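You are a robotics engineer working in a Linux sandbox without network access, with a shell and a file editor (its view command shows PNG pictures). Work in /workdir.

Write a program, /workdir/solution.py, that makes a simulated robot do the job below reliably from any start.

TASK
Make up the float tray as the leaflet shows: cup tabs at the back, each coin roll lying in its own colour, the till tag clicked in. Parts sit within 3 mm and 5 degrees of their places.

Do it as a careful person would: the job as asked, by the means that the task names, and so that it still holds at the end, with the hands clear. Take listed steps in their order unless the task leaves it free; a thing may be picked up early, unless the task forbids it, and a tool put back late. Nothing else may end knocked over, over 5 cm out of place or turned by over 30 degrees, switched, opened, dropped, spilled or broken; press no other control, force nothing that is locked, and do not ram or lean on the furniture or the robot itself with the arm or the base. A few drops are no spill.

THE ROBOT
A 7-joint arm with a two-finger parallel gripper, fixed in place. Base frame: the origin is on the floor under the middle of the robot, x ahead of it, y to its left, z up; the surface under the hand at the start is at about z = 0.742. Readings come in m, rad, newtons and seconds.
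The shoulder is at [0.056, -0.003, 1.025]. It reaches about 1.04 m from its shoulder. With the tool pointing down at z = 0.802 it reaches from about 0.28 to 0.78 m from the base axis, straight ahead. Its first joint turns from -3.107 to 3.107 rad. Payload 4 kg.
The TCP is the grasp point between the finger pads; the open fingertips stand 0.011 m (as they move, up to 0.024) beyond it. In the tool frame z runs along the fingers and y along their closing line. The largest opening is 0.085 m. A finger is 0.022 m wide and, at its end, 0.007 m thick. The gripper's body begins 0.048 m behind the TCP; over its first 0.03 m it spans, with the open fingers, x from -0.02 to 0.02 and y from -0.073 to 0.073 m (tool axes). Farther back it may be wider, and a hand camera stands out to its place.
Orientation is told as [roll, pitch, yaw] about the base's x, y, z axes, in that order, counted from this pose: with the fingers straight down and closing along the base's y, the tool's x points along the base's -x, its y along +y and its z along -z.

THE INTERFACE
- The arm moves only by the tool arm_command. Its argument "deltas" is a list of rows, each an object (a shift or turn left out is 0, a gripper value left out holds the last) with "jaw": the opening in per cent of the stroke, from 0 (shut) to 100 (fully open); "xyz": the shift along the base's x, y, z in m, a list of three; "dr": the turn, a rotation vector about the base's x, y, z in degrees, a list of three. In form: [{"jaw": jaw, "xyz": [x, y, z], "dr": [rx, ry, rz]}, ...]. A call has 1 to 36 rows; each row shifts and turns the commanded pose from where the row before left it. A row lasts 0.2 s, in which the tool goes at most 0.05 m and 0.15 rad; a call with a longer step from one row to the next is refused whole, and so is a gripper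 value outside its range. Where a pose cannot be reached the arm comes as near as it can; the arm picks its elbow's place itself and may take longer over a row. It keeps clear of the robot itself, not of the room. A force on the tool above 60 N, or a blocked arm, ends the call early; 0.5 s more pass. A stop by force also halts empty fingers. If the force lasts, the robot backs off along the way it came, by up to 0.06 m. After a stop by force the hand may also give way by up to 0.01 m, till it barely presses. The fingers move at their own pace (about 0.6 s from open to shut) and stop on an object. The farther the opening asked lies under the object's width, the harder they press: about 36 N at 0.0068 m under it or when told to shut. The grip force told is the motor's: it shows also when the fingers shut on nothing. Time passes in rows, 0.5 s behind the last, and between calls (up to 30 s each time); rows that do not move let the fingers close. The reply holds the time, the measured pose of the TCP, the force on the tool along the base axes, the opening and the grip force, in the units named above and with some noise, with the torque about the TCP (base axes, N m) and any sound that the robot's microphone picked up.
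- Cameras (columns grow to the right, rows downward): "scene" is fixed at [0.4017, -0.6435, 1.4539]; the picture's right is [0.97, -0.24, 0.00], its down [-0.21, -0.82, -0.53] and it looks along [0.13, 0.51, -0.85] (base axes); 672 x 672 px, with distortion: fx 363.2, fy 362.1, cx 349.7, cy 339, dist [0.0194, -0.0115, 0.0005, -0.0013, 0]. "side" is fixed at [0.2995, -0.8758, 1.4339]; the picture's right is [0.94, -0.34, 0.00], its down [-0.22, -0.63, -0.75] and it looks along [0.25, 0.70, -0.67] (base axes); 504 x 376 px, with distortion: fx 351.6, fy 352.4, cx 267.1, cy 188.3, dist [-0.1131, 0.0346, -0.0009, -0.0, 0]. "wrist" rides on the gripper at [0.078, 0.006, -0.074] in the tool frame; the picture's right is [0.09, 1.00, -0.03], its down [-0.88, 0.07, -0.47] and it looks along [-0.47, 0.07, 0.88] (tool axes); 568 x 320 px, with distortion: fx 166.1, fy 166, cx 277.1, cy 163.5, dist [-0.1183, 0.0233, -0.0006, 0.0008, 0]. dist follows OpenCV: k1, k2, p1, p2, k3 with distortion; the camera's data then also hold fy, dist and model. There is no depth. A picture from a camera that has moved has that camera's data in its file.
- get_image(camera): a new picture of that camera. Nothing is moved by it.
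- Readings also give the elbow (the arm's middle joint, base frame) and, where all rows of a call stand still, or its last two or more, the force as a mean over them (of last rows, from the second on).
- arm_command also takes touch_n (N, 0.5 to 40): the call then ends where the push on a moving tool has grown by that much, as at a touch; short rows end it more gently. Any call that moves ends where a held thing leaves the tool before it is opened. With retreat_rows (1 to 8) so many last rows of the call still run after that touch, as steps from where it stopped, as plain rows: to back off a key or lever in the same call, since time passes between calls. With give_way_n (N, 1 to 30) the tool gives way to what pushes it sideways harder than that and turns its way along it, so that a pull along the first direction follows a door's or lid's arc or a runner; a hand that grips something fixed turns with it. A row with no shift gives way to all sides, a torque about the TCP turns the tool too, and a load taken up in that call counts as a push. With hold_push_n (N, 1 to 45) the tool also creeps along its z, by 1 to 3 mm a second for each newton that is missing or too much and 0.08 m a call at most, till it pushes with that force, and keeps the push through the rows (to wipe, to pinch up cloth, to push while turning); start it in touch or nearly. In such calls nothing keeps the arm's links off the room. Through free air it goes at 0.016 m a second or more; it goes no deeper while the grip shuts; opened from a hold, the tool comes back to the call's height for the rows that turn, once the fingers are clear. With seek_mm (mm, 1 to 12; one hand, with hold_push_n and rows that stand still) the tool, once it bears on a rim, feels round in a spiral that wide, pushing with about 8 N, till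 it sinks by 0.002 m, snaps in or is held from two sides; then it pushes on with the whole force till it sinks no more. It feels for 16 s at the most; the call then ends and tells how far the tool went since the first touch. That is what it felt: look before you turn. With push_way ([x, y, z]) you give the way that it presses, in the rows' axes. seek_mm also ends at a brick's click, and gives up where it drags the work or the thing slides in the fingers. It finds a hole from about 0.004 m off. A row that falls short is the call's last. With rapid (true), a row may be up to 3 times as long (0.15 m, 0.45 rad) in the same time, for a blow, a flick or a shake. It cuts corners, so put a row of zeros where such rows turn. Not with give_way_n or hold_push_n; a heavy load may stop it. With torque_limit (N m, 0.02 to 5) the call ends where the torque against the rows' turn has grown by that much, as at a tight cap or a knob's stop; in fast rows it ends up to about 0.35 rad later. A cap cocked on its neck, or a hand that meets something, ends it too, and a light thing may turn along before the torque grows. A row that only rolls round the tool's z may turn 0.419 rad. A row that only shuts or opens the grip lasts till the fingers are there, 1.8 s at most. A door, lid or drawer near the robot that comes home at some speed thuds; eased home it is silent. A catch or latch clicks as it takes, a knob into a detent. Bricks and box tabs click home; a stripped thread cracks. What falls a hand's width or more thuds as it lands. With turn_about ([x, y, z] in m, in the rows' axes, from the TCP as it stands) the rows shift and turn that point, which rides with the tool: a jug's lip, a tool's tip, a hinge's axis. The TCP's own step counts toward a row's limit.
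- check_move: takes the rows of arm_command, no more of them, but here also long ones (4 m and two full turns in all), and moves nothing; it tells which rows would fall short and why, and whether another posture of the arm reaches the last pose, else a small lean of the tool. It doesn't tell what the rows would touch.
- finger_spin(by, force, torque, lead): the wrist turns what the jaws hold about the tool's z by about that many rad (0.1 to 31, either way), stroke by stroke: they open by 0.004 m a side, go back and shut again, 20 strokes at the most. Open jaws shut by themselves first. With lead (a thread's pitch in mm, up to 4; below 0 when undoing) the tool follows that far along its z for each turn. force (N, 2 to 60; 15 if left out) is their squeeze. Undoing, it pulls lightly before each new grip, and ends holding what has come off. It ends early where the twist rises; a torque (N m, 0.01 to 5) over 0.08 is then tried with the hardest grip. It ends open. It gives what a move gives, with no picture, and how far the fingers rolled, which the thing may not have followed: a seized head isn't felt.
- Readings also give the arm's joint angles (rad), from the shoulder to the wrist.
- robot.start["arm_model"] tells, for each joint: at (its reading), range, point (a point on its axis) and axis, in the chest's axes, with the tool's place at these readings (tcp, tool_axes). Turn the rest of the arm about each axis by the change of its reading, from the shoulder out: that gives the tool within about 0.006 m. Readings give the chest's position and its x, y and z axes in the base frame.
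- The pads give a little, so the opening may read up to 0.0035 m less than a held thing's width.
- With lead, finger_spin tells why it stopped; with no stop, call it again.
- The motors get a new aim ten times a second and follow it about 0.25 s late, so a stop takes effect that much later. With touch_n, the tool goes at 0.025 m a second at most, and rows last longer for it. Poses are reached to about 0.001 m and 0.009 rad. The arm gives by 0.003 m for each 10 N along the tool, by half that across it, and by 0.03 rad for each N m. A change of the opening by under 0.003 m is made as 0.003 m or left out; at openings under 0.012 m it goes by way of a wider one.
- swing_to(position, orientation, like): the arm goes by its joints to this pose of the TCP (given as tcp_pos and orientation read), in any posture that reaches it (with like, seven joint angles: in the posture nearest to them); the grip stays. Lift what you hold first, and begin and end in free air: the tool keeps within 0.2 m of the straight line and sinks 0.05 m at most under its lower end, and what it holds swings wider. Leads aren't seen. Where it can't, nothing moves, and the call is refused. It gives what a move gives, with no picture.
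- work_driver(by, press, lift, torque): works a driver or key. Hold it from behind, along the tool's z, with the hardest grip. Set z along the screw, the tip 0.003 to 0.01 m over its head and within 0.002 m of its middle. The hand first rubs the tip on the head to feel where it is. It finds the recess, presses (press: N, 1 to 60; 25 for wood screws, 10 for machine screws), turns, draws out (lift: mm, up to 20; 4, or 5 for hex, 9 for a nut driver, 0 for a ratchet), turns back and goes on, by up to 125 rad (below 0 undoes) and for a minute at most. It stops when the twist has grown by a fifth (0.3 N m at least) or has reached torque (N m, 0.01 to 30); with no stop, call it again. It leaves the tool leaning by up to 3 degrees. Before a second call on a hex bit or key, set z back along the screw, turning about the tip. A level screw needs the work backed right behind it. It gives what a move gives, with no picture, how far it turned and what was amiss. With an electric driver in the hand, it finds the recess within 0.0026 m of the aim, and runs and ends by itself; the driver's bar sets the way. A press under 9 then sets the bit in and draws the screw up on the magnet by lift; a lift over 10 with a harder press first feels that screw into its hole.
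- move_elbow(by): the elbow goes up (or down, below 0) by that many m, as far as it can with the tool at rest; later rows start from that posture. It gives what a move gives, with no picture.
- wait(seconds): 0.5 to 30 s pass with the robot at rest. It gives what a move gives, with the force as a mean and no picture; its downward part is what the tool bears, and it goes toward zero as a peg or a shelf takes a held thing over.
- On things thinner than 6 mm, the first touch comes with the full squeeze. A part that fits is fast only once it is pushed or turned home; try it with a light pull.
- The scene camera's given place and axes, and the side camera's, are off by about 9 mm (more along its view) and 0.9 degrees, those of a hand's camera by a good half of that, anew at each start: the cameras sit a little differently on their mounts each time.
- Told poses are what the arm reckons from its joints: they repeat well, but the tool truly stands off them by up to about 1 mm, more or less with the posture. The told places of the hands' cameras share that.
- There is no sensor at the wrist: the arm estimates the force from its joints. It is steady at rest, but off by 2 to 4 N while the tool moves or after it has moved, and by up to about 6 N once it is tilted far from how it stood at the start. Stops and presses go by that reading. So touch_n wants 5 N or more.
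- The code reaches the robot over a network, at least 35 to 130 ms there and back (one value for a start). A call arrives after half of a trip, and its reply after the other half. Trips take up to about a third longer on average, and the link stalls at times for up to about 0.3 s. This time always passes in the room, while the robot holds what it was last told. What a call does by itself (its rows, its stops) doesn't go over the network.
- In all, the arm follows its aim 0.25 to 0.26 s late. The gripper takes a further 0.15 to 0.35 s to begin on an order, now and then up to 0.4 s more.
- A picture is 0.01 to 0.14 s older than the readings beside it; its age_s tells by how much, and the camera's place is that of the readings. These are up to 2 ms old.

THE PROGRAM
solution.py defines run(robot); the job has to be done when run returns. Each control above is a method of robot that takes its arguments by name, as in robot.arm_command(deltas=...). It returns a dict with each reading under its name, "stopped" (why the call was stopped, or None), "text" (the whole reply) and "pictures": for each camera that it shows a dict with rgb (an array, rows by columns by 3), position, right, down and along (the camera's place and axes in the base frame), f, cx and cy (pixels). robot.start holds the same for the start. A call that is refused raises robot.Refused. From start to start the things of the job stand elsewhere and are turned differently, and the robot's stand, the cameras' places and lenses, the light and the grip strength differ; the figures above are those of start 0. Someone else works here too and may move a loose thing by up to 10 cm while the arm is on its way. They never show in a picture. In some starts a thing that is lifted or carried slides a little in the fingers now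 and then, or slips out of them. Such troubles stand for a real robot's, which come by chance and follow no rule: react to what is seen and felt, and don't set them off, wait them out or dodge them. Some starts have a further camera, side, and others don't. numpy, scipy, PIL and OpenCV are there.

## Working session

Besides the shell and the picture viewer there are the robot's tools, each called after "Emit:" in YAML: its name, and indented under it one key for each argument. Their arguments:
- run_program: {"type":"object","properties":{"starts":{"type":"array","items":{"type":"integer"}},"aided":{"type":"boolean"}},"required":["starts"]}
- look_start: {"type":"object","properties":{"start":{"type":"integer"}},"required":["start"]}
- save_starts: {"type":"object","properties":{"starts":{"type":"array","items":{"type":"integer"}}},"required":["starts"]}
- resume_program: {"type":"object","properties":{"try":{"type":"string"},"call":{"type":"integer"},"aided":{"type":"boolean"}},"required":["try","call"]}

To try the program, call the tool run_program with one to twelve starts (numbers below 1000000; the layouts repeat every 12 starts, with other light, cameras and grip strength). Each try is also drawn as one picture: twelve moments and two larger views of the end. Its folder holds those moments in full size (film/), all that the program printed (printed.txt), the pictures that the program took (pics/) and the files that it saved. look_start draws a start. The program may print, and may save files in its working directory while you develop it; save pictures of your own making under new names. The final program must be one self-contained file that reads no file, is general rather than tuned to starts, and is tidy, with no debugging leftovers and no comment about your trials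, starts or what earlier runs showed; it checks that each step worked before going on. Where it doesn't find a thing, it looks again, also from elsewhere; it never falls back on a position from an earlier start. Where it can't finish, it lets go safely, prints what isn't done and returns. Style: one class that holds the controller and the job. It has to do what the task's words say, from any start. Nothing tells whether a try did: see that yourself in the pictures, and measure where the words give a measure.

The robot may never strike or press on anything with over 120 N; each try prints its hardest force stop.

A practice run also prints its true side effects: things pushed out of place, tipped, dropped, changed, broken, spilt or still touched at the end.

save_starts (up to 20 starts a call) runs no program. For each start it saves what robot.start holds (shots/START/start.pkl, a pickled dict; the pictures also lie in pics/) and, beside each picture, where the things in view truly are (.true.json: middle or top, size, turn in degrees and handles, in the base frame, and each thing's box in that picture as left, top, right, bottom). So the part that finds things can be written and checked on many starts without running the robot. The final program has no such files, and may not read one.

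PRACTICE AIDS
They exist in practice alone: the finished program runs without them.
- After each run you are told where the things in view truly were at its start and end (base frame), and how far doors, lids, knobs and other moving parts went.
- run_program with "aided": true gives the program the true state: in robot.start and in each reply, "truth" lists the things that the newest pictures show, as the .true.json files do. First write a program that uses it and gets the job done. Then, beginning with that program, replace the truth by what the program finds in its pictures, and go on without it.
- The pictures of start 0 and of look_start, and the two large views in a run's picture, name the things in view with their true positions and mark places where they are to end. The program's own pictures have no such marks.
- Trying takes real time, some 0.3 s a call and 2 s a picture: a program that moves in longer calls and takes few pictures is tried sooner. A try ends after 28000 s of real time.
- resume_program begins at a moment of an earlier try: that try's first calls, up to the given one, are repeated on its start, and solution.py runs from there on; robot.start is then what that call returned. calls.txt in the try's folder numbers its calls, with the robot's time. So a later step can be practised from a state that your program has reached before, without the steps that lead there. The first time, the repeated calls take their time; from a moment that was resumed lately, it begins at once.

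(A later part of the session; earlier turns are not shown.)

```bash
cd /workdir && sed -n 1,420p main.py
```

```text
"""Makes up the float tray in the leaflet's order: dividers, note bundles, cups, coin rolls, till tag.

Things are found by colour in the hand camera's pictures and then placed exactly by fitting their outlines.
Poses are 4x4 matrices. Shapes are given in nominal millimetres; the kit's true scale is measured on the tray.
The tray's x runs to its back, its y to its left; a cup's x runs to its tab, the tag's x away from its label.
"""
from contextlib import suppress
from itertools import combinations_with_replacement, cycle, product
from types import SimpleNamespace as Record

import cv2
import numpy as np
from scipy import ndimage
from scipy.spatial.transform import Rotation

MM = 0.001
TABLE_ABOUT = 0.742
TABLE_TINT = np.array([0.93, 1.0, 0.92], np.float32)
FINGERTIP = 0.024
WIDE_OPEN = 0.085
SHOULDER = np.array([0.06, 0.0, 1.025])
UPPER_ARM, FOREARM, HAND_LENGTH = 0.421, 0.314, 0.31
WRIST_REACH = 0.724
DOWN = np.diag([-1.0, 1.0, -1.0, 1.0])
PATIENCE = 3600
WORK_AREA = (0.24, 0.90, -0.70, 0.66)
SURVEY = [(0.60, -0.05, 0.36), (0.58, -0.36, 0.33), (0.40, -0.48, 0.32), (0.38, 0.25, 0.30), (0.55, 0.36, 0.32),
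          (0.67, 0.18, 0.32)]
# views round a spot: x, y, height, lean
RING = [(0, 0, 0.30, 0.3), (0.01, 0.15, 0.24, 0.3), (-0.13, 0, 0.22, 0.6), (0.01, -0.15, 0.24, 0.3), (0.11, 0, 0.25, 0)]

# lowest hue, highest hue, least saturation
COLOURS = {
    "purple": (248, 295, 0.25), "red": (-13, 12, 0.35), "yellow": (34, 62, 0.42),
    "green": (95, 160, 0.25), "blue": (203, 245, 0.30), "orange": (12, 34, 0.50),
    "teal": (158, 203, 0.20), "brown": (10, 38, 0.30), "violet": (245, 295, 0.20),
    "pink": (-45, -5, 0.17), "wood": (2, 42, 0.17),
}
# red and blue less green, as shares of the brightness
TINTS = {
    "white": (0.0, -0.01), "table": (-0.075, -0.08), "cream": (0.04, -0.13), "pale teal": (-0.07, -0.07),
    "pale brown": (0.11, -0.13), "pale violet": (0.06, 0.045), "pale pink": (0.155, -0.02),
}


# ---------------------------------------------------------------- geometry

def shift(x=0.0, y=0.0, z=0.0):
    pose = np.eye(4)
    pose[:3, 3] = x, y, z
    return pose


def turn(x=0.0, y=0.0, z=0.0):
    pose = np.eye(4)
    pose[:3, :3] = cv2.Rodrigues(np.array([x, y, z], float))[0]
    return pose


def nudge(six):
    return shift(*six[:3]) @ turn(*six[3:6])


def zoom(factor):
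    return np.diag([factor, factor, factor, 1.0])


def inverse(pose):
    return np.linalg.inv(pose)


def apply(pose, points):
    return np.asarray(points) @ pose[:3, :3].T + pose[:3, 3]


def rotvec(pose):
    return Rotation.from_matrix(pose[:3, :3]).as_rotvec()


def heading(pose):
    return np.arctan2(pose[1, 0], pose[0, 0])


def bearing(pose):
    return np.arctan2(pose[1, 3] - SHOULDER[1], pose[0, 3] - SHOULDER[0])


def distance(a, b):
    return np.linalg.norm((a - b)[:2, 3])


def at_height(pose, z):
    return shift(z=z - pose[2, 3]) @ pose


def split_tool(pose):
    """A tool pose as x, y, z, two tilts and a yaw that is unwound to lie in the last joint's range."""
    axis = np.cross([0, 0, -1], pose[:3, 2])
    tilt = axis * np.arccos(np.clip(-pose[2, 2], -1, 1)) / max(np.linalg.norm(axis), 1e-9)
    yaw = heading(turn(*-tilt) @ pose @ DOWN)
    return np.array([*pose[:3, 3], *tilt[:2], bearing(pose) + (yaw - bearing(pose)) % (2 * np.pi)])


def join_tool(six):
    return shift(*six[:3]) @ turn(*six[3:5]) @ turn(z=six[5]) @ DOWN


def pulled_in(pose, least, most):
    """The pose, moved towards the shoulder or away from it till its distance lies in this range."""
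    out = (pose[:3, 3] - SHOULDER) * [1, 1, 0]
    return shift(*out * (np.clip(np.linalg.norm(out), least, most) / np.linalg.norm(out) - 1)) @ pose


def path(a, b, shares):
    """Tool poses on the way from a to b, which is straight but for a bend round the robot's base."""
    start, end = split_tool(a), split_tool(b)
    least = min(0.42, *(distance(pose, shift(*SHOULDER)) for pose in (a, b)))
    return [pulled_in(join_tool(start + (end - start) * share), least, np.inf) for share in shares]


def wrist_twist(pose):
    """How far the last joint stands from the middle of its range at this tool pose."""
    return abs(split_tool(pose)[5] - bearing(pose) - np.pi)


def wrist_bend(pose):
    """How much more steeply than the forearm the tool points down; the wrist is singular at zero."""
    wrist = apply(pose, [0, 0, -HAND_LENGTH]) - SHOULDER
    span, out = np.linalg.norm(wrist), wrist[:2] / np.linalg.norm(wrist[:2])
    dip = np.arccos(np.clip((FOREARM ** 2 + span ** 2 - UPPER_ARM ** 2) / (2 * FOREARM * span), -1, 1))
    return np.arcsin(wrist[2] / span) - dip - np.arctan2(pose[2, 2], pose[:2, 2] @ out)


def within_reach(pose):
    """Whether the arm gets there with its elbow up and ahead of the shoulder."""
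    wrist = apply(pose, [0, 0, -HAND_LENGTH]) - SHOULDER
    return 0.27 < np.linalg.norm(wrist) < WRIST_REACH and np.linalg.norm(wrist - [0, 0, UPPER_ARM]) > FOREARM + 0.02


def lean_to_reach(pose):
    """The tool pose, leant outward or inward about its TCP as far as the arm needs."""
    axis = np.array([np.sin(bearing(pose)), -np.cos(bearing(pose)), 0])
    leant = (pose @ turn(*pose[:3, :3].T @ axis * angle) for angle in sorted(np.arange(-20, 40) * 0.02, key=abs))
    return next(filter(within_reach, leant), pose)


def box(x0, x1, y0, y1, z0, z1):
    return np.array([[x, y, z] for x in (x0, x1) for y in (y0, y1) for z in (z0, z1)], float)


def slab(length, width, z0, z1):
    return box(-length / 2, length / 2, -width / 2, width / 2, z0, z1)


def rounded(length, width, z, radius=4.5):
    angle = np.radians([0, 30, 60, 90])
    corner = np.stack([length / 2 + radius * (np.cos(angle) - 1), width / 2 + radius * (np.sin(angle) - 1),
                       np.full(4, z)], 1)
    return np.concatenate([corner * [i, j, 1] for i in (-1, 1) for j in (-1, 1)])


def cylinder(length, diameter):
    angle = np.linspace(0, 2 * np.pi, 32, endpoint=False)
    return np.array([[x, diameter / 2 * np.cos(a), diameter / 2 * (1 + np.sin(a))]
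                     for x in (-length / 2, length / 2) for a in angle])


def entry(origin, directions, corners):
    """How far along each ray the upright box round these corners begins; infinite where the ray misses it."""
    with np.errstate(divide="ignore", invalid="ignore"):
        a, b = (corners.min(0) - origin) / directions, (corners.max(0) - origin) / directions
    near = np.maximum(np.minimum(a, b).max(-1), 0)
    return np.where(near < np.maximum(a, b).min(-1), near, np.inf)


def blocks(pose, solids, unit=1.0, looks=("table",)):
    """The boxes round these solids, each as its middle pose and its half sizes."""
    return [Record(pose=pose @ shift(*(solid.min(0) + solid.max(0)) / 2 * unit), half=np.ptp(solid, axis=0) / 2 * unit,
                   looks=looks) for solid in solids]


def gap(first, second):
    """The least room between two groups of blocks, by their separating axes; below zero where they overlap."""
    a, b = np.broadcast_arrays(np.array([[each.pose[:3].T] for each in first]), [each.pose[:3].T for each in second])
    sides = np.concatenate([a[..., :3, :], b[..., :3, :]], 2)
    halves = np.concatenate(np.broadcast_arrays([[each.half] for each in first], [each.half for each in second]), 2)
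    crossed = np.cross(a[..., :3, None, :], b[..., None, :3, :]).reshape(*a.shape[:2], 9, 3)
    axes = np.concatenate([sides, crossed], 2) + 1e-9
    axes /= np.linalg.norm(axes, axis=-1, keepdims=True)
    apart = abs(axes @ (a - b)[..., 3, :, None]) - abs(axes @ sides.swapaxes(2, 3)) @ halves[..., None]
    return apart.max(2).min()


def fingertip(opening):
    """How far beyond the TCP the fingers end at this opening."""
    return np.sqrt(0.0575 ** 2 - (opening / 2 - 0.0057) ** 2) - 0.033


def gripper(opening):
    """Boxes round the fingertips, the fingers, their knuckles and the palm, in the tool's frame."""
    half, tip = opening / 2, fingertip(opening)
    side = [box(-0.011, 0.011, half, half + 0.007, tip - 0.006, tip),
            box(-0.011, 0.011, half, half + 0.012, tip - 0.044, tip - 0.006),
            box(-0.019, 0.019, half, half + 0.033, tip - 0.07, tip - 0.043)]
    return side + [piece * [1, -1, 1] for piece in side] + [slab(0.04, 0.12, -0.078, -0.048)]


def hand(tool, opening):
    """The gripper, its camera and the wrist as blocks."""
    return blocks(tool, gripper(opening) + [box(0, 0.10, -0.025, 0.035, -0.11, -0.055), slab(0.1, 0.1, -0.36, -0.078)])


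CLOSING = {"x": turn(z=np.pi / 2), "y": np.eye(4), "z": turn(x=np.pi / 2)}
FACES = [turn(x * np.pi / 2, y * np.pi / 2) for x, y in ((0, 0), (1, 0), (0, 1), (-1, 0), (0, -1), (2, 0))]
LEANS = sorted({k * angle for angle in (*np.arange(0, 0.6, 0.04), 0.6, 0.7, 0.8, 0.9) for k in (1, -1)}, key=abs)


# ---------------------------------------------------------------- the kit

TRAY = [box(-83.5, 83.5, -34.4, 151.5, 0, 24), box(-83.5, 83.5, -151.5, -34.4, 0, 45),
        box(-98.5, -83.5, 35.3, 78.7, 0, 21.5)]
TRAY_FLOOR = 4.8
SLOTS = [-64, -93, -122]
TRAY_WALLS = [slab(167, 303, 0, TRAY_FLOOR), TRAY[2],
              *(box(x, x + 2.5, -34.4, 151.5, 0, 24) for x in (-83.5, -1.25, 81)),
              *(box(x, x + 2.5, -151.5, -34.4, 0, 45) for x in (-83.5, 81)),
              *(slab(167, 2.5, 0, 24 if y > 0 else 45) + [0, y, 0] for y in (150.25, 88, 26, -35.65, -150.25)),
              *(slab(7, 7, 0, 40) + [x, y, 0] for x in (-77.5, 77.5) for y in SLOTS)]
CELLS = {"purple": (41, 119), "red": (41, 57), "yellow": (41, -5),
         "green": (-41, 119), "blue": (-41, 57), "orange": (-41, -5)}
LABELS = [slab(26, 38, 5, 5.01) + [x, y, 0] for x, y in CELLS.values()]
CUP_RIM = TRAY_FLOOR + 32
CUP_MOUTH = 52
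CUP_TAB = box(34.5, 38.5, -19, 19, 31, 50)
CUP_WALLS = [CUP_TAB, slab(72, 51, 0, 2.5), *(slab(3, 55, 0, 32) + [x, 0, 0] for x in (-36.5, 36.5)),
             *(slab(75, 2.5, 0, 32) + [0, y, 0] for y in (-27, 27)),
             *(slab(72, 6, 0, 10) + [0, y, 0] for y in (-23, 23))]
# length, height, place in the tray
BUNDLES = {"teal": (125, 65, -49.9), "brown": (132, 69, -78.5), "violet": (139, 73, -107.5), "pink": (130, 68, -136.2)}
# heights over its place: where a part begins to be lowered by feel, and under which it has surely gone in
LOWERING = {"divider": (50, 22), "bundle": (74, 25), "cup": (54, 14), "roll": (36, 6), "tag": (26, 12)}
# sideways offsets at which a part is offered to its place, one after the other
PROBES = [(0, 0), (0, 0), (1.5, 0), (-1.5, 0), (0, 1.5), (0, -1.5), (3.5, 0), (-3.5, 0)]
# length, diameter
ROLLS = {"purple": (50, 28.4), "red": (56, 23.4), "yellow": (53, 27.3),
         "green": (51, 21.4), "blue": (55, 24.5), "orange": (51, 25.9)}


def kit():
    """The parts in the leaflet's order.

    solids: convex pieces of the outline; walls: pieces that the fingers must miss; stand: the wood that the part
    comes in, with its foot at the height seat; home: its pose there; goal: its place in the tray; loose: whether it
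    may now lie in any way; felt: whether it was felt or heard to go all the way down; cup: the one it belongs in.
    A handle is where the fingers go, the axis along which they close and the width that they grip; only by the
    first handle can the part be set in the tray.
    """
    def part(kind, name, colour, looks, solids, **fields):
        corners = np.concatenate(solids)
        usual = dict(walls=solids, corners=corners, size=np.ptp(corners, axis=0), stand=None, seat=8, two_way=True,
                     plate=kind in ("divider", "bundle"), cup=None, pose=None, home=None, loose=False, felt=False,
                     done=False)
        return Record(kind=kind, name=name, colour=colour, looks=looks, solids=solids, **{**usual, **fields})

    def edges(height):
        return [((x, 0, height / 2), "z", height) for x in (0, 40, -40)]

    def roll_handles(length, width):
        across = [((x, 0, width / 2 - low), "y", width) for x, low in ((0, 4), (0, 0), (15, 0), (-15, 0))]
        return across + [((0, 0, width / 2 + 5), "x", length)]

    rack, card = slab(90, 40, 0, 26), ("white", "cream", "pale pink", "pale violet")
    parts = [part("divider", f"divider {i + 1}", None, card, [slab(159, 3, 0, 46)], stand=rack,
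                  goal=(0, y, TRAY_FLOOR), handles=[((0, 0, 35.5), "y", 3), *edges(46)])
             for i, y in enumerate(SLOTS)]
    parts += [part("bundle", f"{colour} bundle", colour, (colour, f"pale {colour}", "cream"),
                   [slab(length, 14, 0, top)], stand=rack, goal=(0, y, TRAY_FLOOR),
                   handles=[((0, 0, top - 14.5), "y", 14), *edges(top)])
              for colour, (length, top, y) in BUNDLES.items()]
    cup_shape = [np.concatenate([rounded(72.5, 51.5, 0), rounded(77, 57, 32)]), CUP_TAB]
    cup_handles = [((36.5, 0, 35), "x", 4), ((0, 0, 18), "y", 56), ((0, 27, 24), "y", 2.5), ((0, -27, 24), "y", 2.5),
                   ((-36.5, 0, 24), "x", 3), ((0, 22, 16), "z", 32), ((0, -22, 16), "z", 32)]
    cups = [part("cup", f"{colour} cup", colour, (colour,), cup_shape, walls=CUP_WALLS, seat=0, two_way=False,
                 goal=(*cell, TRAY_FLOOR), handles=cup_handles)
            for colour, cell in CELLS.items()]
    parts += cups
    parts += [part("roll", f"{cup.colour} roll", cup.colour, cup.looks, [cylinder(*ROLLS[cup.colour])], cup=cup,
                   stand=slab(44, 47, 0, 9), goal=(*cup.goal[:2], TRAY_FLOOR + 2.5),
                   handles=roll_handles(*ROLLS[cup.colour]))
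              for cup in cups]
    tag_handles = [((0, 0, 33), "y", 36), ((0, 0, 30), "y", 36), ((0, 0, 30), "x", 8)]
    parts.append(part("tag", "till tag", None, ("white", "label"), [slab(8, 36, 0, 48)], stand=slab(44, 60, 0, 22),
                      goal=(-91.3, 57, 5.5), handles=tag_handles))
    return parts


# ---------------------------------------------------------------- pictures

def distort(lens, flat):
    k1, k2, p1, p2, k3 = lens.dist
    x, y = flat[..., 0], flat[..., 1]
    r2 = x * x + y * y
    k = 1 + r2 * (k1 + r2 * (k2 + r2 * k3))
    return np.stack([x * k + 2 * p1 * x * y + p2 * (r2 + 2 * x * x),
                     y * k + p1 * (r2 + 2 * y * y) + 2 * p2 * x * y], -1)


def flatten(points):
    return np.clip(points[..., :2] / np.maximum(points[..., 2:], 1e-3), -50, 50)


def project(lens, points):
    """Pixels of points that are given in the camera's frame."""
    return distort(lens, flatten(points)) * lens.f + lens.centre


def make_lens(picture):
    rows, columns = picture["rgb"].shape[:2]
    lens = Record(f=np.array([picture["f"], picture.get("fy", picture["f"])]),
                  centre=np.array([picture["cx"], picture["cy"]]) - 0.5,
                  dist=np.array(picture.get("dist", np.zeros(5)), float))
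    seen = (np.stack(np.meshgrid(np.arange(columns), np.arange(rows)), -1) - lens.centre) / lens.f
    flat = seen.copy()
    for _ in range(30):
        flat = np.clip(flat + 0.4 * (seen - distort(lens, flat)), -4, 4)
    lens.rays = np.concatenate([flat, np.ones_like(flat[..., :1])], -1).astype(np.float32)
    lens.sharp = np.zeros((rows, columns), bool)
    lens.sharp[3:-3, 3:-3] = np.linalg.norm(flat[3:-3, 3:-3], axis=-1) < 1.7
    return lens


def camera_pose(picture):
    pose = shift(*picture["position"])
    pose[:3, :3] = Rotation.from_matrix(np.array([picture["right"], picture["down"], picture["along"]]).T).as_matrix()
    return pose


def tool_pose(reply):
    pose = shift(*reply["tcp_pos"])
    pose[:3, :3] = Rotation.from_euler("xyz", reply["orientation"]).as_matrix()
    return pose @ DOWN


def sample(image, pixels, mode=cv2.INTER_LINEAR):
    grid = np.clip(pixels, -9, 9000).astype(np.float32)
    values = cv2.remap(np.asarray(image, np.float32), grid.reshape(len(grid), -1, 2), None, mode)
    return values.reshape(grid.shape[:-1])


def coloured(view, colour):
    if colour == "black":
        return (view.val < 0.5) & (view.sat * view.val < 0.12)
    if colour == "label":
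        return grow(~grow((abs(view.hue - 160) > 28) | (view.sat < 0.13 * view.val + 0.04) | (view.val < 0.25), 1), 3)
    if colour in TINTS:
        return (np.linalg.norm(view.tint - np.float32(TINTS[colour]), axis=2) < 0.055) & (view.val > 0.42)
    low, high, saturation = COLOURS[colour]
    return ((view.hue - low) % 360 < high - low) & (view.sat > saturation) & (view.sat * view.val > 0.08)


def resembles(view, colours):
    """Where any of these colours shows, with print and seams filled in."""
    return ~grow(~grow(np.any([coloured(view, colour) for colour in colours], 0), 2), 2)


def purity(view, colour):
    """How much of this colour each pixel has; it falls off steeply at the edge of such a thing."""
    off = np.radians(view.hue - np.mean(COLOURS[colour][:2]))
    return (view.sat * view.val * np.maximum(np.cos(off) - 1.2 * abs(np.sin(off)), -0.3)).astype(np.float32)


def bare(view):
    return (view.val > 0.5) & (view.sat < 0.22)


def grow(mask, pixels):
    return cv2.dilate(mask.astype(np.uint8), np.ones((2 * pixels + 1,) * 2, np.uint8)) > 0


def outline(lens, solids, to_camera, step=2.5):
    """Points along the outline of a group of convex solids, their pixels and the outward normals there."""
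    pieces, hulls = [], []
    for number, solid in enumerate(solids):
        seen = apply(to_camera, solid)
        ring = cv2.convexHull(flatten(seen).astype(np.float32), returnPoints=False)[:, 0]
        hulls.append(flatten(seen)[ring])
        way = seen / np.linalg.norm(seen, axis=1, keepdims=True)
        for i, j in zip(ring, np.roll(ring, -1)):
            count = max(1, int(np.linalg.norm(way[i] - way[j]) * lens.f[0] / step))
            along = solid[j] - solid[i]
            pieces.append((solid[i] + (np.arange(count)[:, None] + 0.5) / count * along,
                           np.tile(along, (count, 1)), np.full(count, number)))
    points, along, owner = (np.concatenate(each) for each in zip(*pieces))
    flat = flatten(apply(to_camera, points))
    keep = np.ones(len(points), bool)
    for number, hull in enumerate(hulls):
        side = np.roll(hull, -1, 0) - hull
        side /= np.linalg.norm(side, axis=1, keepdims=True) + 1e-12
        arm = flat[:, None] - hull
        inside = (side[:, 0] * arm[..., 1] - side[:, 1] * arm[..., 0]).min(1) > -1 / lens.f[0]
        keep &= ~inside | (owner == number)
    pixels = project(lens, apply(to_camera, points))
    tangent = project(lens, apply(to_camera, points + 1e-3 * along)) - pixels
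    tangent /= np.linalg.norm(tangent, axis=1, keepdims=True) + 1e-12
    return points[keep], pixels[keep], (tangent[:, ::-1] * [1, -1])[keep]


def find_edges(sight, to_camera, reach):
    """Where the contrast falls most steeply within reach of each unhidden outline point."""
    view = sight.view
    points, pixels, normals = outline(view.lens, sight.solids, to_camera)
    clear = view.clear & ~getattr(sight, "hidden", np.False_)
    shown = sample(clear, pixels) > 0.99 if len(pixels) else np.zeros(0, bool)
    if hasattr(view, "depth") and len(pixels):
        shown &= apply(to_camera, points)[:, 2] < sample(view.depth, pixels, cv2.INTER_NEAREST) + 0.006
    points, pixels, normals = points[shown], pixels[shown], normals[shown]
    if not len(points):
        return points, pixels, normals, 0
    steps = np.arange(-reach - 1, reach + 1.01, 0.5)
    lines = pixels[:, None] + steps[:, None] * normals[:, None]
```

```bash
cd /workdir && sed -n 420,820p main.py
```

```text
    lines = pixels[:, None] + steps[:, None] * normals[:, None]
    aside = (normals[:, ::-1] * [-1, 1])[:, None]
    profile = sum(sample(sight.contrast, lines + k * aside, cv2.INTER_CUBIC) for k in (-1, 0, 1)) / 3
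    fall = cv2.GaussianBlur(profile[:, :-2] - profile[:, 2:], (5, 1), 1.0)
    best = (fall[:, 1:-1] * np.exp(-0.4 * (steps[2:-2] / reach) ** 2)).argmax(1) + 1
    before, peak, after = (fall[np.arange(len(best)), best + k] for k in (-1, 0, 1))
    offset = steps[best + 1] + 0.25 * np.clip((before - after) / np.minimum(before - 2 * peak + after, -1e-9), -2, 2)
    found = pixels + offset[:, None] * normals
    good = (peak >= np.maximum(before, after)) & (peak > max(0.018, 0.25 * np.percentile(peak, 75)))
    good &= sample(clear, found) > 0.99
    if sight.ground is not None:
        good &= sample(sight.ground, found + 3 * normals) > 0.5
    return points[good], found[good], normals[good], len(points)


def align(sights, spread, reaches):
    """Fits outlines to pictures.

    Each sight's place(x) maps its solids into its camera; spread is how far each x may be expected to go.
    Returns x, the share of the unhidden outline that lies on an edge, and the number of such points.
    """
    spread = np.array(spread, float)
    count = len(spread)
    state = np.zeros(count + len(sights))
    hits = shown = 0
    for reach in reaches:
        edges = [find_edges(sight, sight.place(state[:count] * spread), reach) for sight in sights]
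        shown = sum(edge[3] for edge in edges)

        def misses(x):
            return np.concatenate([((project(sight.view.lens, apply(sight.place(x * spread), points)) - found)
                                    * normals).sum(1) for sight, (points, found, normals, _) in zip(sights, edges)])

        miss = misses(state[:count])
        if len(miss) < 6:
            return state[:count] * spread, 0.0, 0
        slopes = np.array([(misses(state[:count] + 1e-3 * unit) - miss) * 1e3 for unit in np.eye(count)]).T
        # blur moves the edges of each sight in or out by a fraction of a pixel
        blur = 0.25 * np.repeat(np.eye(len(sights)), [len(edge[0]) for edge in edges], 0)
        miss, slopes = miss + blur @ state[count:], np.hstack([slopes, blur])
        step = np.zeros(len(state))
        for k in range(10):
            weight = 1 / (1 + ((miss + slopes @ step) / max(0.5, reach / (1 + k))) ** 2)
            step = -np.linalg.solve(slopes.T @ (slopes * weight[:, None]) + np.eye(len(state)),
                                    slopes.T @ (weight * miss) + state)
        state += step
        hits = int((abs(miss + slopes @ step) < 1.0).sum())
    return state[:count] * spread, hits / max(shown, 1), hits


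def from_above(view, image, z, area, cell):
    """The image as it would lie on the level z, with zeros where it is hidden."""
    x, y = np.meshgrid(np.arange(area[0], area[1], cell), np.arange(area[2], area[3], cell), indexing="ij")
    points = apply(inverse(view.camera), np.stack([x, y, np.full_like(x, z)], -1))
    return sample(image * view.clear, project(view.lens, points))


def match(layers, area, cell, angles):
    """The best place and heading for a pattern.

    Each layer is a map and its patches (x0, x1, y0, y1, weight); a patch counts by the map's mean over it.
    """
    half = int(max(np.hypot(max(-p[0], p[1]), max(-p[2], p[3])) for _, patches in layers for p in patches) / cell) + 1
    x, y = np.mgrid[-half:half + 1, -half:half + 1] * cell
    best = (-np.inf, None)
    for angle in angles:
        u, v = x * np.cos(angle) + y * np.sin(angle), y * np.cos(angle) - x * np.sin(angle)
        score = 0
        for chart, patches in layers:
            kernel = 0
            for x0, x1, y0, y1, weight in patches:
                cover = np.clip(np.minimum(np.minimum(u - x0, x1 - u), np.minimum(v - y0, y1 - v)) / cell + 0.5, 0, 1)
                kernel = kernel + weight * cover / cover.sum()
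            score = score + cv2.filter2D(chart, -1, kernel.astype(np.float32), borderType=cv2.BORDER_CONSTANT)
        i, j = np.unravel_index(score.argmax(), score.shape)
        if score[i, j] > best[0]:
            best = (float(score[i, j]), shift(area[0] + i * cell, area[2] + j * cell) @ turn(z=angle))
    return best


def island(length, width, gap, rim):
    """Patches for a rectangle that stands out from what is round it."""
    a, b = length / 2, width / 2
    return [(-a, a, -b, b, 1.0), (a + gap, a + gap + rim, -b, b, -0.2), (-a - gap - rim, -a - gap, -b, b, -0.2),
            (-a, a, b + gap, b + gap + rim, -0.2), (-a, a, -b - gap - rim, -b - gap, -0.2)]


def around(pose, radius):
    return pose[0, 3] - radius, pose[0, 3] + radius, pose[1, 3] - radius, pose[1, 3] + radius


class FloatTrayJob:
    """The controller and the job."""

    class Slipped(Exception):
        """The held part has left the fingers."""

    def __init__(self, robot):
        self.robot = robot
        self.reply = robot.start
        self.tool = tool_pose(robot.start)
        self.aim = self.tool.copy()
        picture = robot.start["pictures"]["wrist"]
        self.lens = make_lens(picture)
        self.told_mount = inverse(self.tool) @ camera_pose(picture)
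        self.mount_error = np.eye(4)
        self.hand_masks = {}
        self.table = TABLE_ABOUT
        self.table_colour = None
        self.unit = MM
        self.tray = None
        self.overview = []
        self.sidesteps = cycle((0, 0.04, -0.04))
        self.parts = kit()
        self.table_edge = None
        self.clicked = False
        self.carrying = None
        self.slips = 0

    # ------------------------------------------------------------ moving

    def note(self, reply):
        """Takes in a move's readings; tells whether the tool got where it was sent."""
        self.reply, self.tool = reply, tool_pose(reply)
        self.clicked |= any(sound in reply["text"] for sound in ("snap", "click"))
        off = inverse(self.aim) @ self.tool
        arrived = not reply["stopped"] and np.linalg.norm(off[:3, 3]) < 0.004 and np.linalg.norm(rotvec(off)) < 0.03
        if not arrived:
            self.aim = self.tool.copy()
        if self.carrying:
            self.carrying.pose = self.tool @ self.carrying.held
            if not self.holds(self.carrying):
                self.carrying = None
                self.slips += 1
                raise self.Slipped
        return arrived

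    def go(self, goal, step=0.045, opening=None, **guards):
        """Moves the tool to a pose; tells whether it arrived."""
        def rows_along(poses):
            return [{"xyz": (b[:3, 3] - a[:3, 3]).tolist(), "dr": np.degrees(rotvec(b @ inverse(a))).tolist()}
                    for a, b in zip(poses, poses[1:])]

        count = 10 * max(max(np.linalg.norm(row["xyz"]) / step, np.linalg.norm(row["dr"]) / 7.8)
                         for row in rows_along(path(self.aim, goal, np.linspace(0, 1, 11))))
        paces = np.ones(max(1, int(np.ceil(count))))
        if step > 0.02:
            paces = np.concatenate([[0.4], paces, [0.4, 0.1, 0.0]])
        poses = [self.aim] + path(self.aim, goal, np.cumsum(paces) / paces.sum())
        rows = rows_along(poses)
        if opening is not None:
            rows[0]["jaw"] = float(np.clip(opening / WIDE_OPEN * 100, 0, 100))
        for first in range(0, len(rows), 36):
            self.aim = poses[min(first + 36, len(rows))]
            if not self.note(self.robot.arm_command(deltas=rows[first:first + 36], **guards)):
                return False
        return True

    def settle(self, goal):
        """Goes to a nearby pose in free air and takes up what the arm has strayed from its aim."""
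        arrived = self.go(goal, step=0.025)
        off = inverse(goal) @ self.tool
        if arrived and (np.linalg.norm(off[:3, 3]) > 0.0009 or np.linalg.norm(rotvec(off)) > 0.008):
            self.aim = self.tool.copy()
            arrived = self.go(goal, step=0.025)
        return arrived

    def free_level(self, poses):
        """The height of the TCP at which the hand and its load pass over all that stands on the table."""
        part, level = self.carrying, self.table + 0.118
        things = self.surroundings(part) + blocks(shift(z=self.table), [slab(4, 4, -1, 0.056)])
        for pose in poses:
            while level < self.table + 0.3:
                tool = at_height(pose, level)
                load = blocks(tool @ part.held, [part.corners], self.unit) if part else []
                if gap(hand(tool, self.reply["gripper_width"]) + load, things) > 0.012:
                    break
                level += 0.004
        return level

    def travel(self, goal, opening=None, stay_high=False):
        """Rises to a free height, crosses short of the leaflet's stand, and comes down on the goal."""
        if np.linalg.norm(split_tool(goal) - split_tool(self.aim)) < 0.04:
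            return self.go(goal, opening=opening)
        stops = [self.aim, goal]
        if abs(bearing(goal) - bearing(self.aim)) > 0.12:
            stops[1:1] = [pulled_in(pose, 0, 0.57) for pose in stops if distance(pose, shift(*SHOULDER)) > 0.64]
        level = self.free_level([pose for a, b in zip(stops, stops[1:]) for pose in path(a, b, np.linspace(0, 1, 12))])
        stops = [lean_to_reach(at_height(pose, max(level, pose[2, 3]))) for pose in stops]
        if self.aim[2, 3] < level - 0.003 and not self.go(stops[0]):
            return False
        self.keep_elbow_up()
        if not all(self.go(pose, opening=opening) for pose in stops[1:]):
            return False
        return stay_high or goal[2, 3] >= level or self.go(goal, step=0.005, touch_n=15)

    def jaws(self, opening):
        self.note(self.robot.arm_command(deltas=[{"jaw": float(np.clip(opening / WIDE_OPEN * 100, 0, 100))}]))

    def keep_elbow_up(self):
        if abs(self.reply["joint angles"][2]) > 0.7 and self.tool[2, 2] < -0.9:
            with suppress(self.robot.Refused):
                self.note(self.robot.move_elbow(by=0.3))

    def take_posture(self):
        """Brings the elbow up and the camera to the far side, where the wrist can turn either way."""
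        position, joints = [0.48, 0.0, self.table + 0.28], [0, 0.3, 0, 1.6, 0, 1.25, 0]
        with suppress(self.robot.Refused):
            self.note(self.robot.swing_to(position=position, orientation=[0, 0, np.pi], like=joints))
        self.go(shift(*position) @ turn(z=np.pi) @ DOWN)

    # ------------------------------------------------------------ looking

    def hand_mask(self):
        opening = round(self.reply["gripper_width"] / 2, 3) * 2
        if opening not in self.hand_masks:
            mount = self.told_mount @ self.mount_error
            rays = self.lens.rays @ mount[:3, :3].T.astype(np.float32)
            depths = [entry(mount[:3, 3], rays, np.concatenate([piece - 0.0022, piece + 0.0022]))
                      for piece in gripper(opening) + [slab(0.04, 0.15, -0.2, -0.048)]]
            self.hand_masks[opening] = np.min(depths, 0) < np.inf
        return self.hand_masks[opening]

    def look(self):
        """A picture from the hand, with its colours balanced on the table top."""
        picture = self.robot.get_image(camera="wrist")["pictures"]["wrist"]
        told = camera_pose(picture)
        view = Record(lens=self.lens, told=told, camera=told @ self.mount_error,
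                      tool=told @ inverse(self.told_mount), clear=self.lens.sharp & ~self.hand_mask())
        rgb = picture["rgb"].astype(np.float32) + 0.5
        spots = np.stack([from_above(view, layer, self.table, (0.28, 0.74, -0.6, 0.5), 0.006).ravel()
                          for layer in (*cv2.split(rgb), np.ones(rgb.shape[:2]))], 1)
        spots = spots[spots[:, 3] > 0.999, :3]
        if self.table_colour is None:
            self.table_colour = np.median(spots[spots[:, 1] >= np.percentile(spots[:, 1], 40)], 0)
        ratio = spots / self.table_colour
        spots = spots[(np.ptp(ratio, axis=1) < 0.14 * ratio[:, 1]) & (ratio[:, 1] > 0.7)]
        colour = np.median(spots, 0) if len(spots) > 150 else self.table_colour
        view.rgb = (rgb / colour * TABLE_TINT).astype(np.float32)
        view.hue, view.sat, view.val = cv2.split(cv2.cvtColor(view.rgb, cv2.COLOR_RGB2HSV))
        soft = cv2.GaussianBlur(view.rgb, (0, 0), 0.7)
        view.tint = (soft[..., ::2] - soft[..., 1:2]) / soft.mean(2, keepdims=True)
        return view

    def look_down(self, x, y, height, yaw=0.0, lean=0.3):
        """Looks from this height over a spot, the camera standing out from the hand towards yaw."""
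        poses = []
        for angle in sorted(lean + np.arange(-14, 12) * 0.05, key=lambda angle: abs(angle - lean)):
            pose = turn(z=yaw + np.pi) @ turn(y=angle) @ DOWN
            pose = shift(*([x, y, self.table + height] - (pose @ self.told_mount @ self.mount_error)[:3, 3])) @ pose
            poses.append(at_height(pose, max(pose[2, 3], self.table + 0.118)))
        easy = (pose for pose in poses if within_reach(pose) and wrist_bend(pose) > 0.25)
        self.travel(next(easy, pulled_in(poses[0], 0.40, 0.75)), None if self.carrying else WIDE_OPEN, stay_high=True)
        return self.look()

    def sight(self, view, solids, contrast, pose, ground=None, pivot=np.eye(4), hidden=np.False_):
        """Solids to be fitted in a view; the fit moves them about the pivot, which is given in their own frame."""
        before, after = inverse(view.camera) @ pose @ pivot, inverse(pivot) @ zoom(self.unit)
        return Record(view=view, solids=solids, contrast=contrast, ground=ground, hidden=hidden,
                      place=lambda x: before @ nudge(x) @ after)

    def silhouette(self, view, solids, pose):
        mask = np.zeros(view.val.shape, np.uint8)
        for solid in solids:
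            pixels = outline(view.lens, [solid], inverse(view.camera) @ pose @ zoom(self.unit))[1]
            cv2.fillPoly(mask, [np.round(np.clip(pixels, -3000, 3000)).astype(np.int32)], 1)
        return mask > 0

    def scan(self, view, layers, area, cell, angles):
        """Matches layers of (image, nominal height, nominal patches) in the view as seen from above."""
        charts = [(from_above(view, image, self.table + height * self.unit, area, cell),
                   [(*np.multiply(patch[:4], self.unit), patch[4]) for patch in patches])
                  for image, height, patches in layers]
        score, pose = match(charts, area, cell, angles)
        return score, at_height(pose, self.table)

    # ------------------------------------------------------------ the tray

    def spot_tray(self, view):
        """The tray's pose and scale from one wide view, or None."""
        dark, shape = (view.val < 0.65) & (view.sat * view.val < 0.12), island(167, 303, 14, 20)
        _, rough = self.scan(view, [(dark, 32, shape), (dark | ~bare(view), 32, shape)],
                             WORK_AREA, 0.005, np.radians(np.arange(-90, 90, 3)))
        fits = []
        for pose in (rough @ shift(y=y) @ turn(z=side) for y in np.arange(-2, 3) * 0.016 for side in (0, np.pi)):
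            def place(x, pose=pose):
                return inverse(view.camera) @ pose @ nudge(x) @ zoom(self.unit * (1 + x[6]))
            sight = Record(view=view, solids=TRAY, contrast=-view.val ** 2, ground=bare(view), place=place)
            x, share, _ = align([sight], [0.02, 0.02, 1e-4, 1e-4, 1e-4, 0.1, 0.1], [9, 6, 4, 2, 2])
            fits.append((share, pose @ nudge(x), self.unit * (1 + x[6])))
        share, pose, unit = max(fits, key=lambda fit: fit[0])
        return (pose, unit) if share > 0.4 else None

    def calibrate(self, spot):
        """Looks for the tray from a spot; measures on it the kit's scale, the table's height and the camera's seat."""
        found = self.spot_tray(self.look_down(*spot, lean=0.35))
        if found is None:
            return False
        self.tray, self.unit = found
        views = []
        for x, y, height, yaw, lean in [(0, 0, 0.30, 0, 0.45), (0, 0.10, 0.27, 1.5, 0.1), (0.03, 0.10, 0.21, 1.0, 0.2),
                                        (0.11, 0.04, 0.22, 0, -0.1), (0.03, -0.01, 0.21, -1.0, 0.2),
                                        (0, -0.05, 0.27, -1.6, 0.1)]:
            x, y, _ = apply(self.tray, [x, y, 0])
            views.append(self.look_down(x, y, height, np.sin(heading(self.tray)) + yaw, lean))
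        sights = []
        for view in views:
            def place(x, view=view):
                return inverse(view.told @ nudge(x[7:])) @ self.tray @ nudge(x) @ zoom(self.unit * (1 + x[6]))
            sights.append(Record(view=view, solids=TRAY, contrast=-view.val ** 2, ground=bare(view), place=place))
        spread = [0.02, 0.02, 0.02, 1e-5, 1e-5, 0.05, 0.08] + [0.005] * 3 + [0.01] * 3
        rough, rim_share, _ = align(sights, spread, [14, 10, 6, 4, 3])
        for sight in sights:
            sight.place = lambda x, place=sight.place: place(x + rough)
        sights += [Record(view=sight.view, solids=LABELS, contrast=np.minimum(sight.view.val, 0.75) ** 2,
                          ground=coloured(sight.view, "black"), place=sight.place) for sight in sights]
        x, share, _ = align(sights, spread, [2, 2, 2])
        if rim_share < 0.55 or share < 0.4:
            return False
        x += rough
        self.tray, self.unit, self.mount_error = self.tray @ nudge(x), self.unit * (1 + x[6]), nudge(x[7:])
        self.table, self.hand_masks = self.tray[2, 3], {}
        return True

    def tray_shift(self, view):
        """How far this view shows the tray from where it was last seen, or None if it is not near there."""
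        hidden = np.False_
        for part in self.parts:
            if part.done or part is self.carrying:
                pose = self.goal_of(part) if part.done else view.tool @ part.held
                hidden = hidden | grow(self.silhouette(view, part.solids, pose), 1)
        sight = self.sight(view, TRAY, -view.val ** 2, self.tray, (view.val > 0.36) & (view.sat < 0.25), hidden=hidden)
        x, share, hits = align([sight], [0.001, 0.001, 1e-4, 1e-5, 1e-5, 0.008], [5, 3, 2])
        return x if share > 0.3 and hits > 12 else None

    def follow_tray(self, view):
        """Corrects the tray's pose by a view from above; tells whether it is still about where it was."""
        x = self.tray_shift(view)
        if x is not None:
            trust = 1.0 if np.hypot(*x[:2]) + 0.1 * abs(x[5]) > 0.002 else 0.3
            self.move_tray(self.tray @ nudge(trust * x))
        return x is not None

    def move_tray(self, pose):
        change = at_height(pose, self.table) @ inverse(self.tray)
        self.tray = change @ self.tray
        for part in self.parts:
            if part.done:
                part.pose = change @ part.pose

    def refind_tray(self):
        """Looks for the tray afresh, in case it has been moved."""
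        wide = (self.spot_tray(self.look_down(*spot)) for spot in [(*self.tray[:2, 3], 0.34)] + SURVEY)
        pose, _ = next(filter(None, wide), (self.tray, None))
        pose = pose @ turn(z=np.pi * (pose[:2, 0] @ self.tray[:2, 0] < 0))
        if distance(pose, self.tray) + 0.1 * abs(heading(inverse(pose) @ self.tray)) > 0.003:
            views = [self.look_down(*apply(pose, [0.02, y, 0])[:2], 0.25, heading(pose)) for y in (0.1, -0.1)]
            fits = []
            for guess in (self.tray, pose):
                sights = [self.sight(view, TRAY, -view.val ** 2, guess, bare(view)) for view in views]
                x, share, _ = align(sights, [0.004, 0.004, 1e-5, 1e-5, 1e-5, 0.03], [5, 3, 2, 2])
                fits.append((share, guess @ nudge(x)))
            self.move_tray(max(fits, key=lambda fit: fit[0])[1])

    def goal_of(self, part):
        """The part's place in the tray; a roll's lies midway between the middles of its cell and its cup."""
        return self.tray @ shift(*np.multiply(part.goal, self.unit)) @ shift(*self.cup_offset(part) / 2)

    def cup_offset(self, part):
        """How far the cup in which this part belongs sits from the middle of its cell."""
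        return self.misfit(part.cup)[0][:2] if part.cup and part.cup.done else np.zeros(2)

    # ------------------------------------------------------------ finding parts

    def pattern(self, part, view):
        """What the part looks like from above as it comes, as layers for scan."""
        length, width, height = part.size
        top, wood = part.seat + height, coloured(view, "wood")
        if part.kind == "divider":
            flanks = [(-45, 45, 4, 14, 0.25), (-45, 45, -14, -4, 0.25),
                      (47, 60, -14, 14, -0.3), (-60, -47, -14, 14, -0.3)]
            ridge = cv2.morphologyEx(view.rgb[..., 2], cv2.MORPH_TOPHAT, np.ones((15, 15), np.uint8)) > 0.18
            ridge &= self.silhouette(view, [slab(260, 36, height, height + 1)], part.pose)
            line = [(-42, 42, -1.5, 1.5, 1.0), (-42, 42, 4, 8, -0.5), (-42, 42, -8, -4, -0.5)]
            return [(wood, 26, flanks), (ridge, top, line)]
        mask = coloured(view, part.colour or "wood")
        for other in self.parts:
            if other is not part and other.pose is not None:
                mask &= ~self.silhouette(view, [slab(*(other.size[:2] + 6), 0, other.size[2])], other.pose)
            if part.kind == "tag" and other.kind in ("roll", "bundle", "divider") and other.home is not None:
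                mask &= ~self.silhouette(view, [other.stand * 1.1], at_height(other.home, self.table))
        if part.kind == "tag":
            holder = [(7, 22, -30, 30, 0.5), (-22, -7, -30, 30, 0.5)]
            beside = [(*patch[:4], -0.5) for patch in island(44, 60, 8, 14)[1:]]
            return [(mask, 22, holder), (wood, 22, beside), (wood, top, [(-4, 4, -18, 18, -0.3)])]
        if part.kind == "bundle":
            ends = [(16, length / 2, -7, 7, 0.5), (-length / 2, -16, -7, 7, 0.5), (-12, 12, -7, 7, -0.4)]
            return [(mask, top, ends + island(length, width, 2, 8)[1:])]
        if part.kind == "cup":
            return [(mask & (view.sat > 0.35), 30, island(length, width, 3, 10))]
        return [(mask, top - height / 2, island(length, width, 2, 8))]
```

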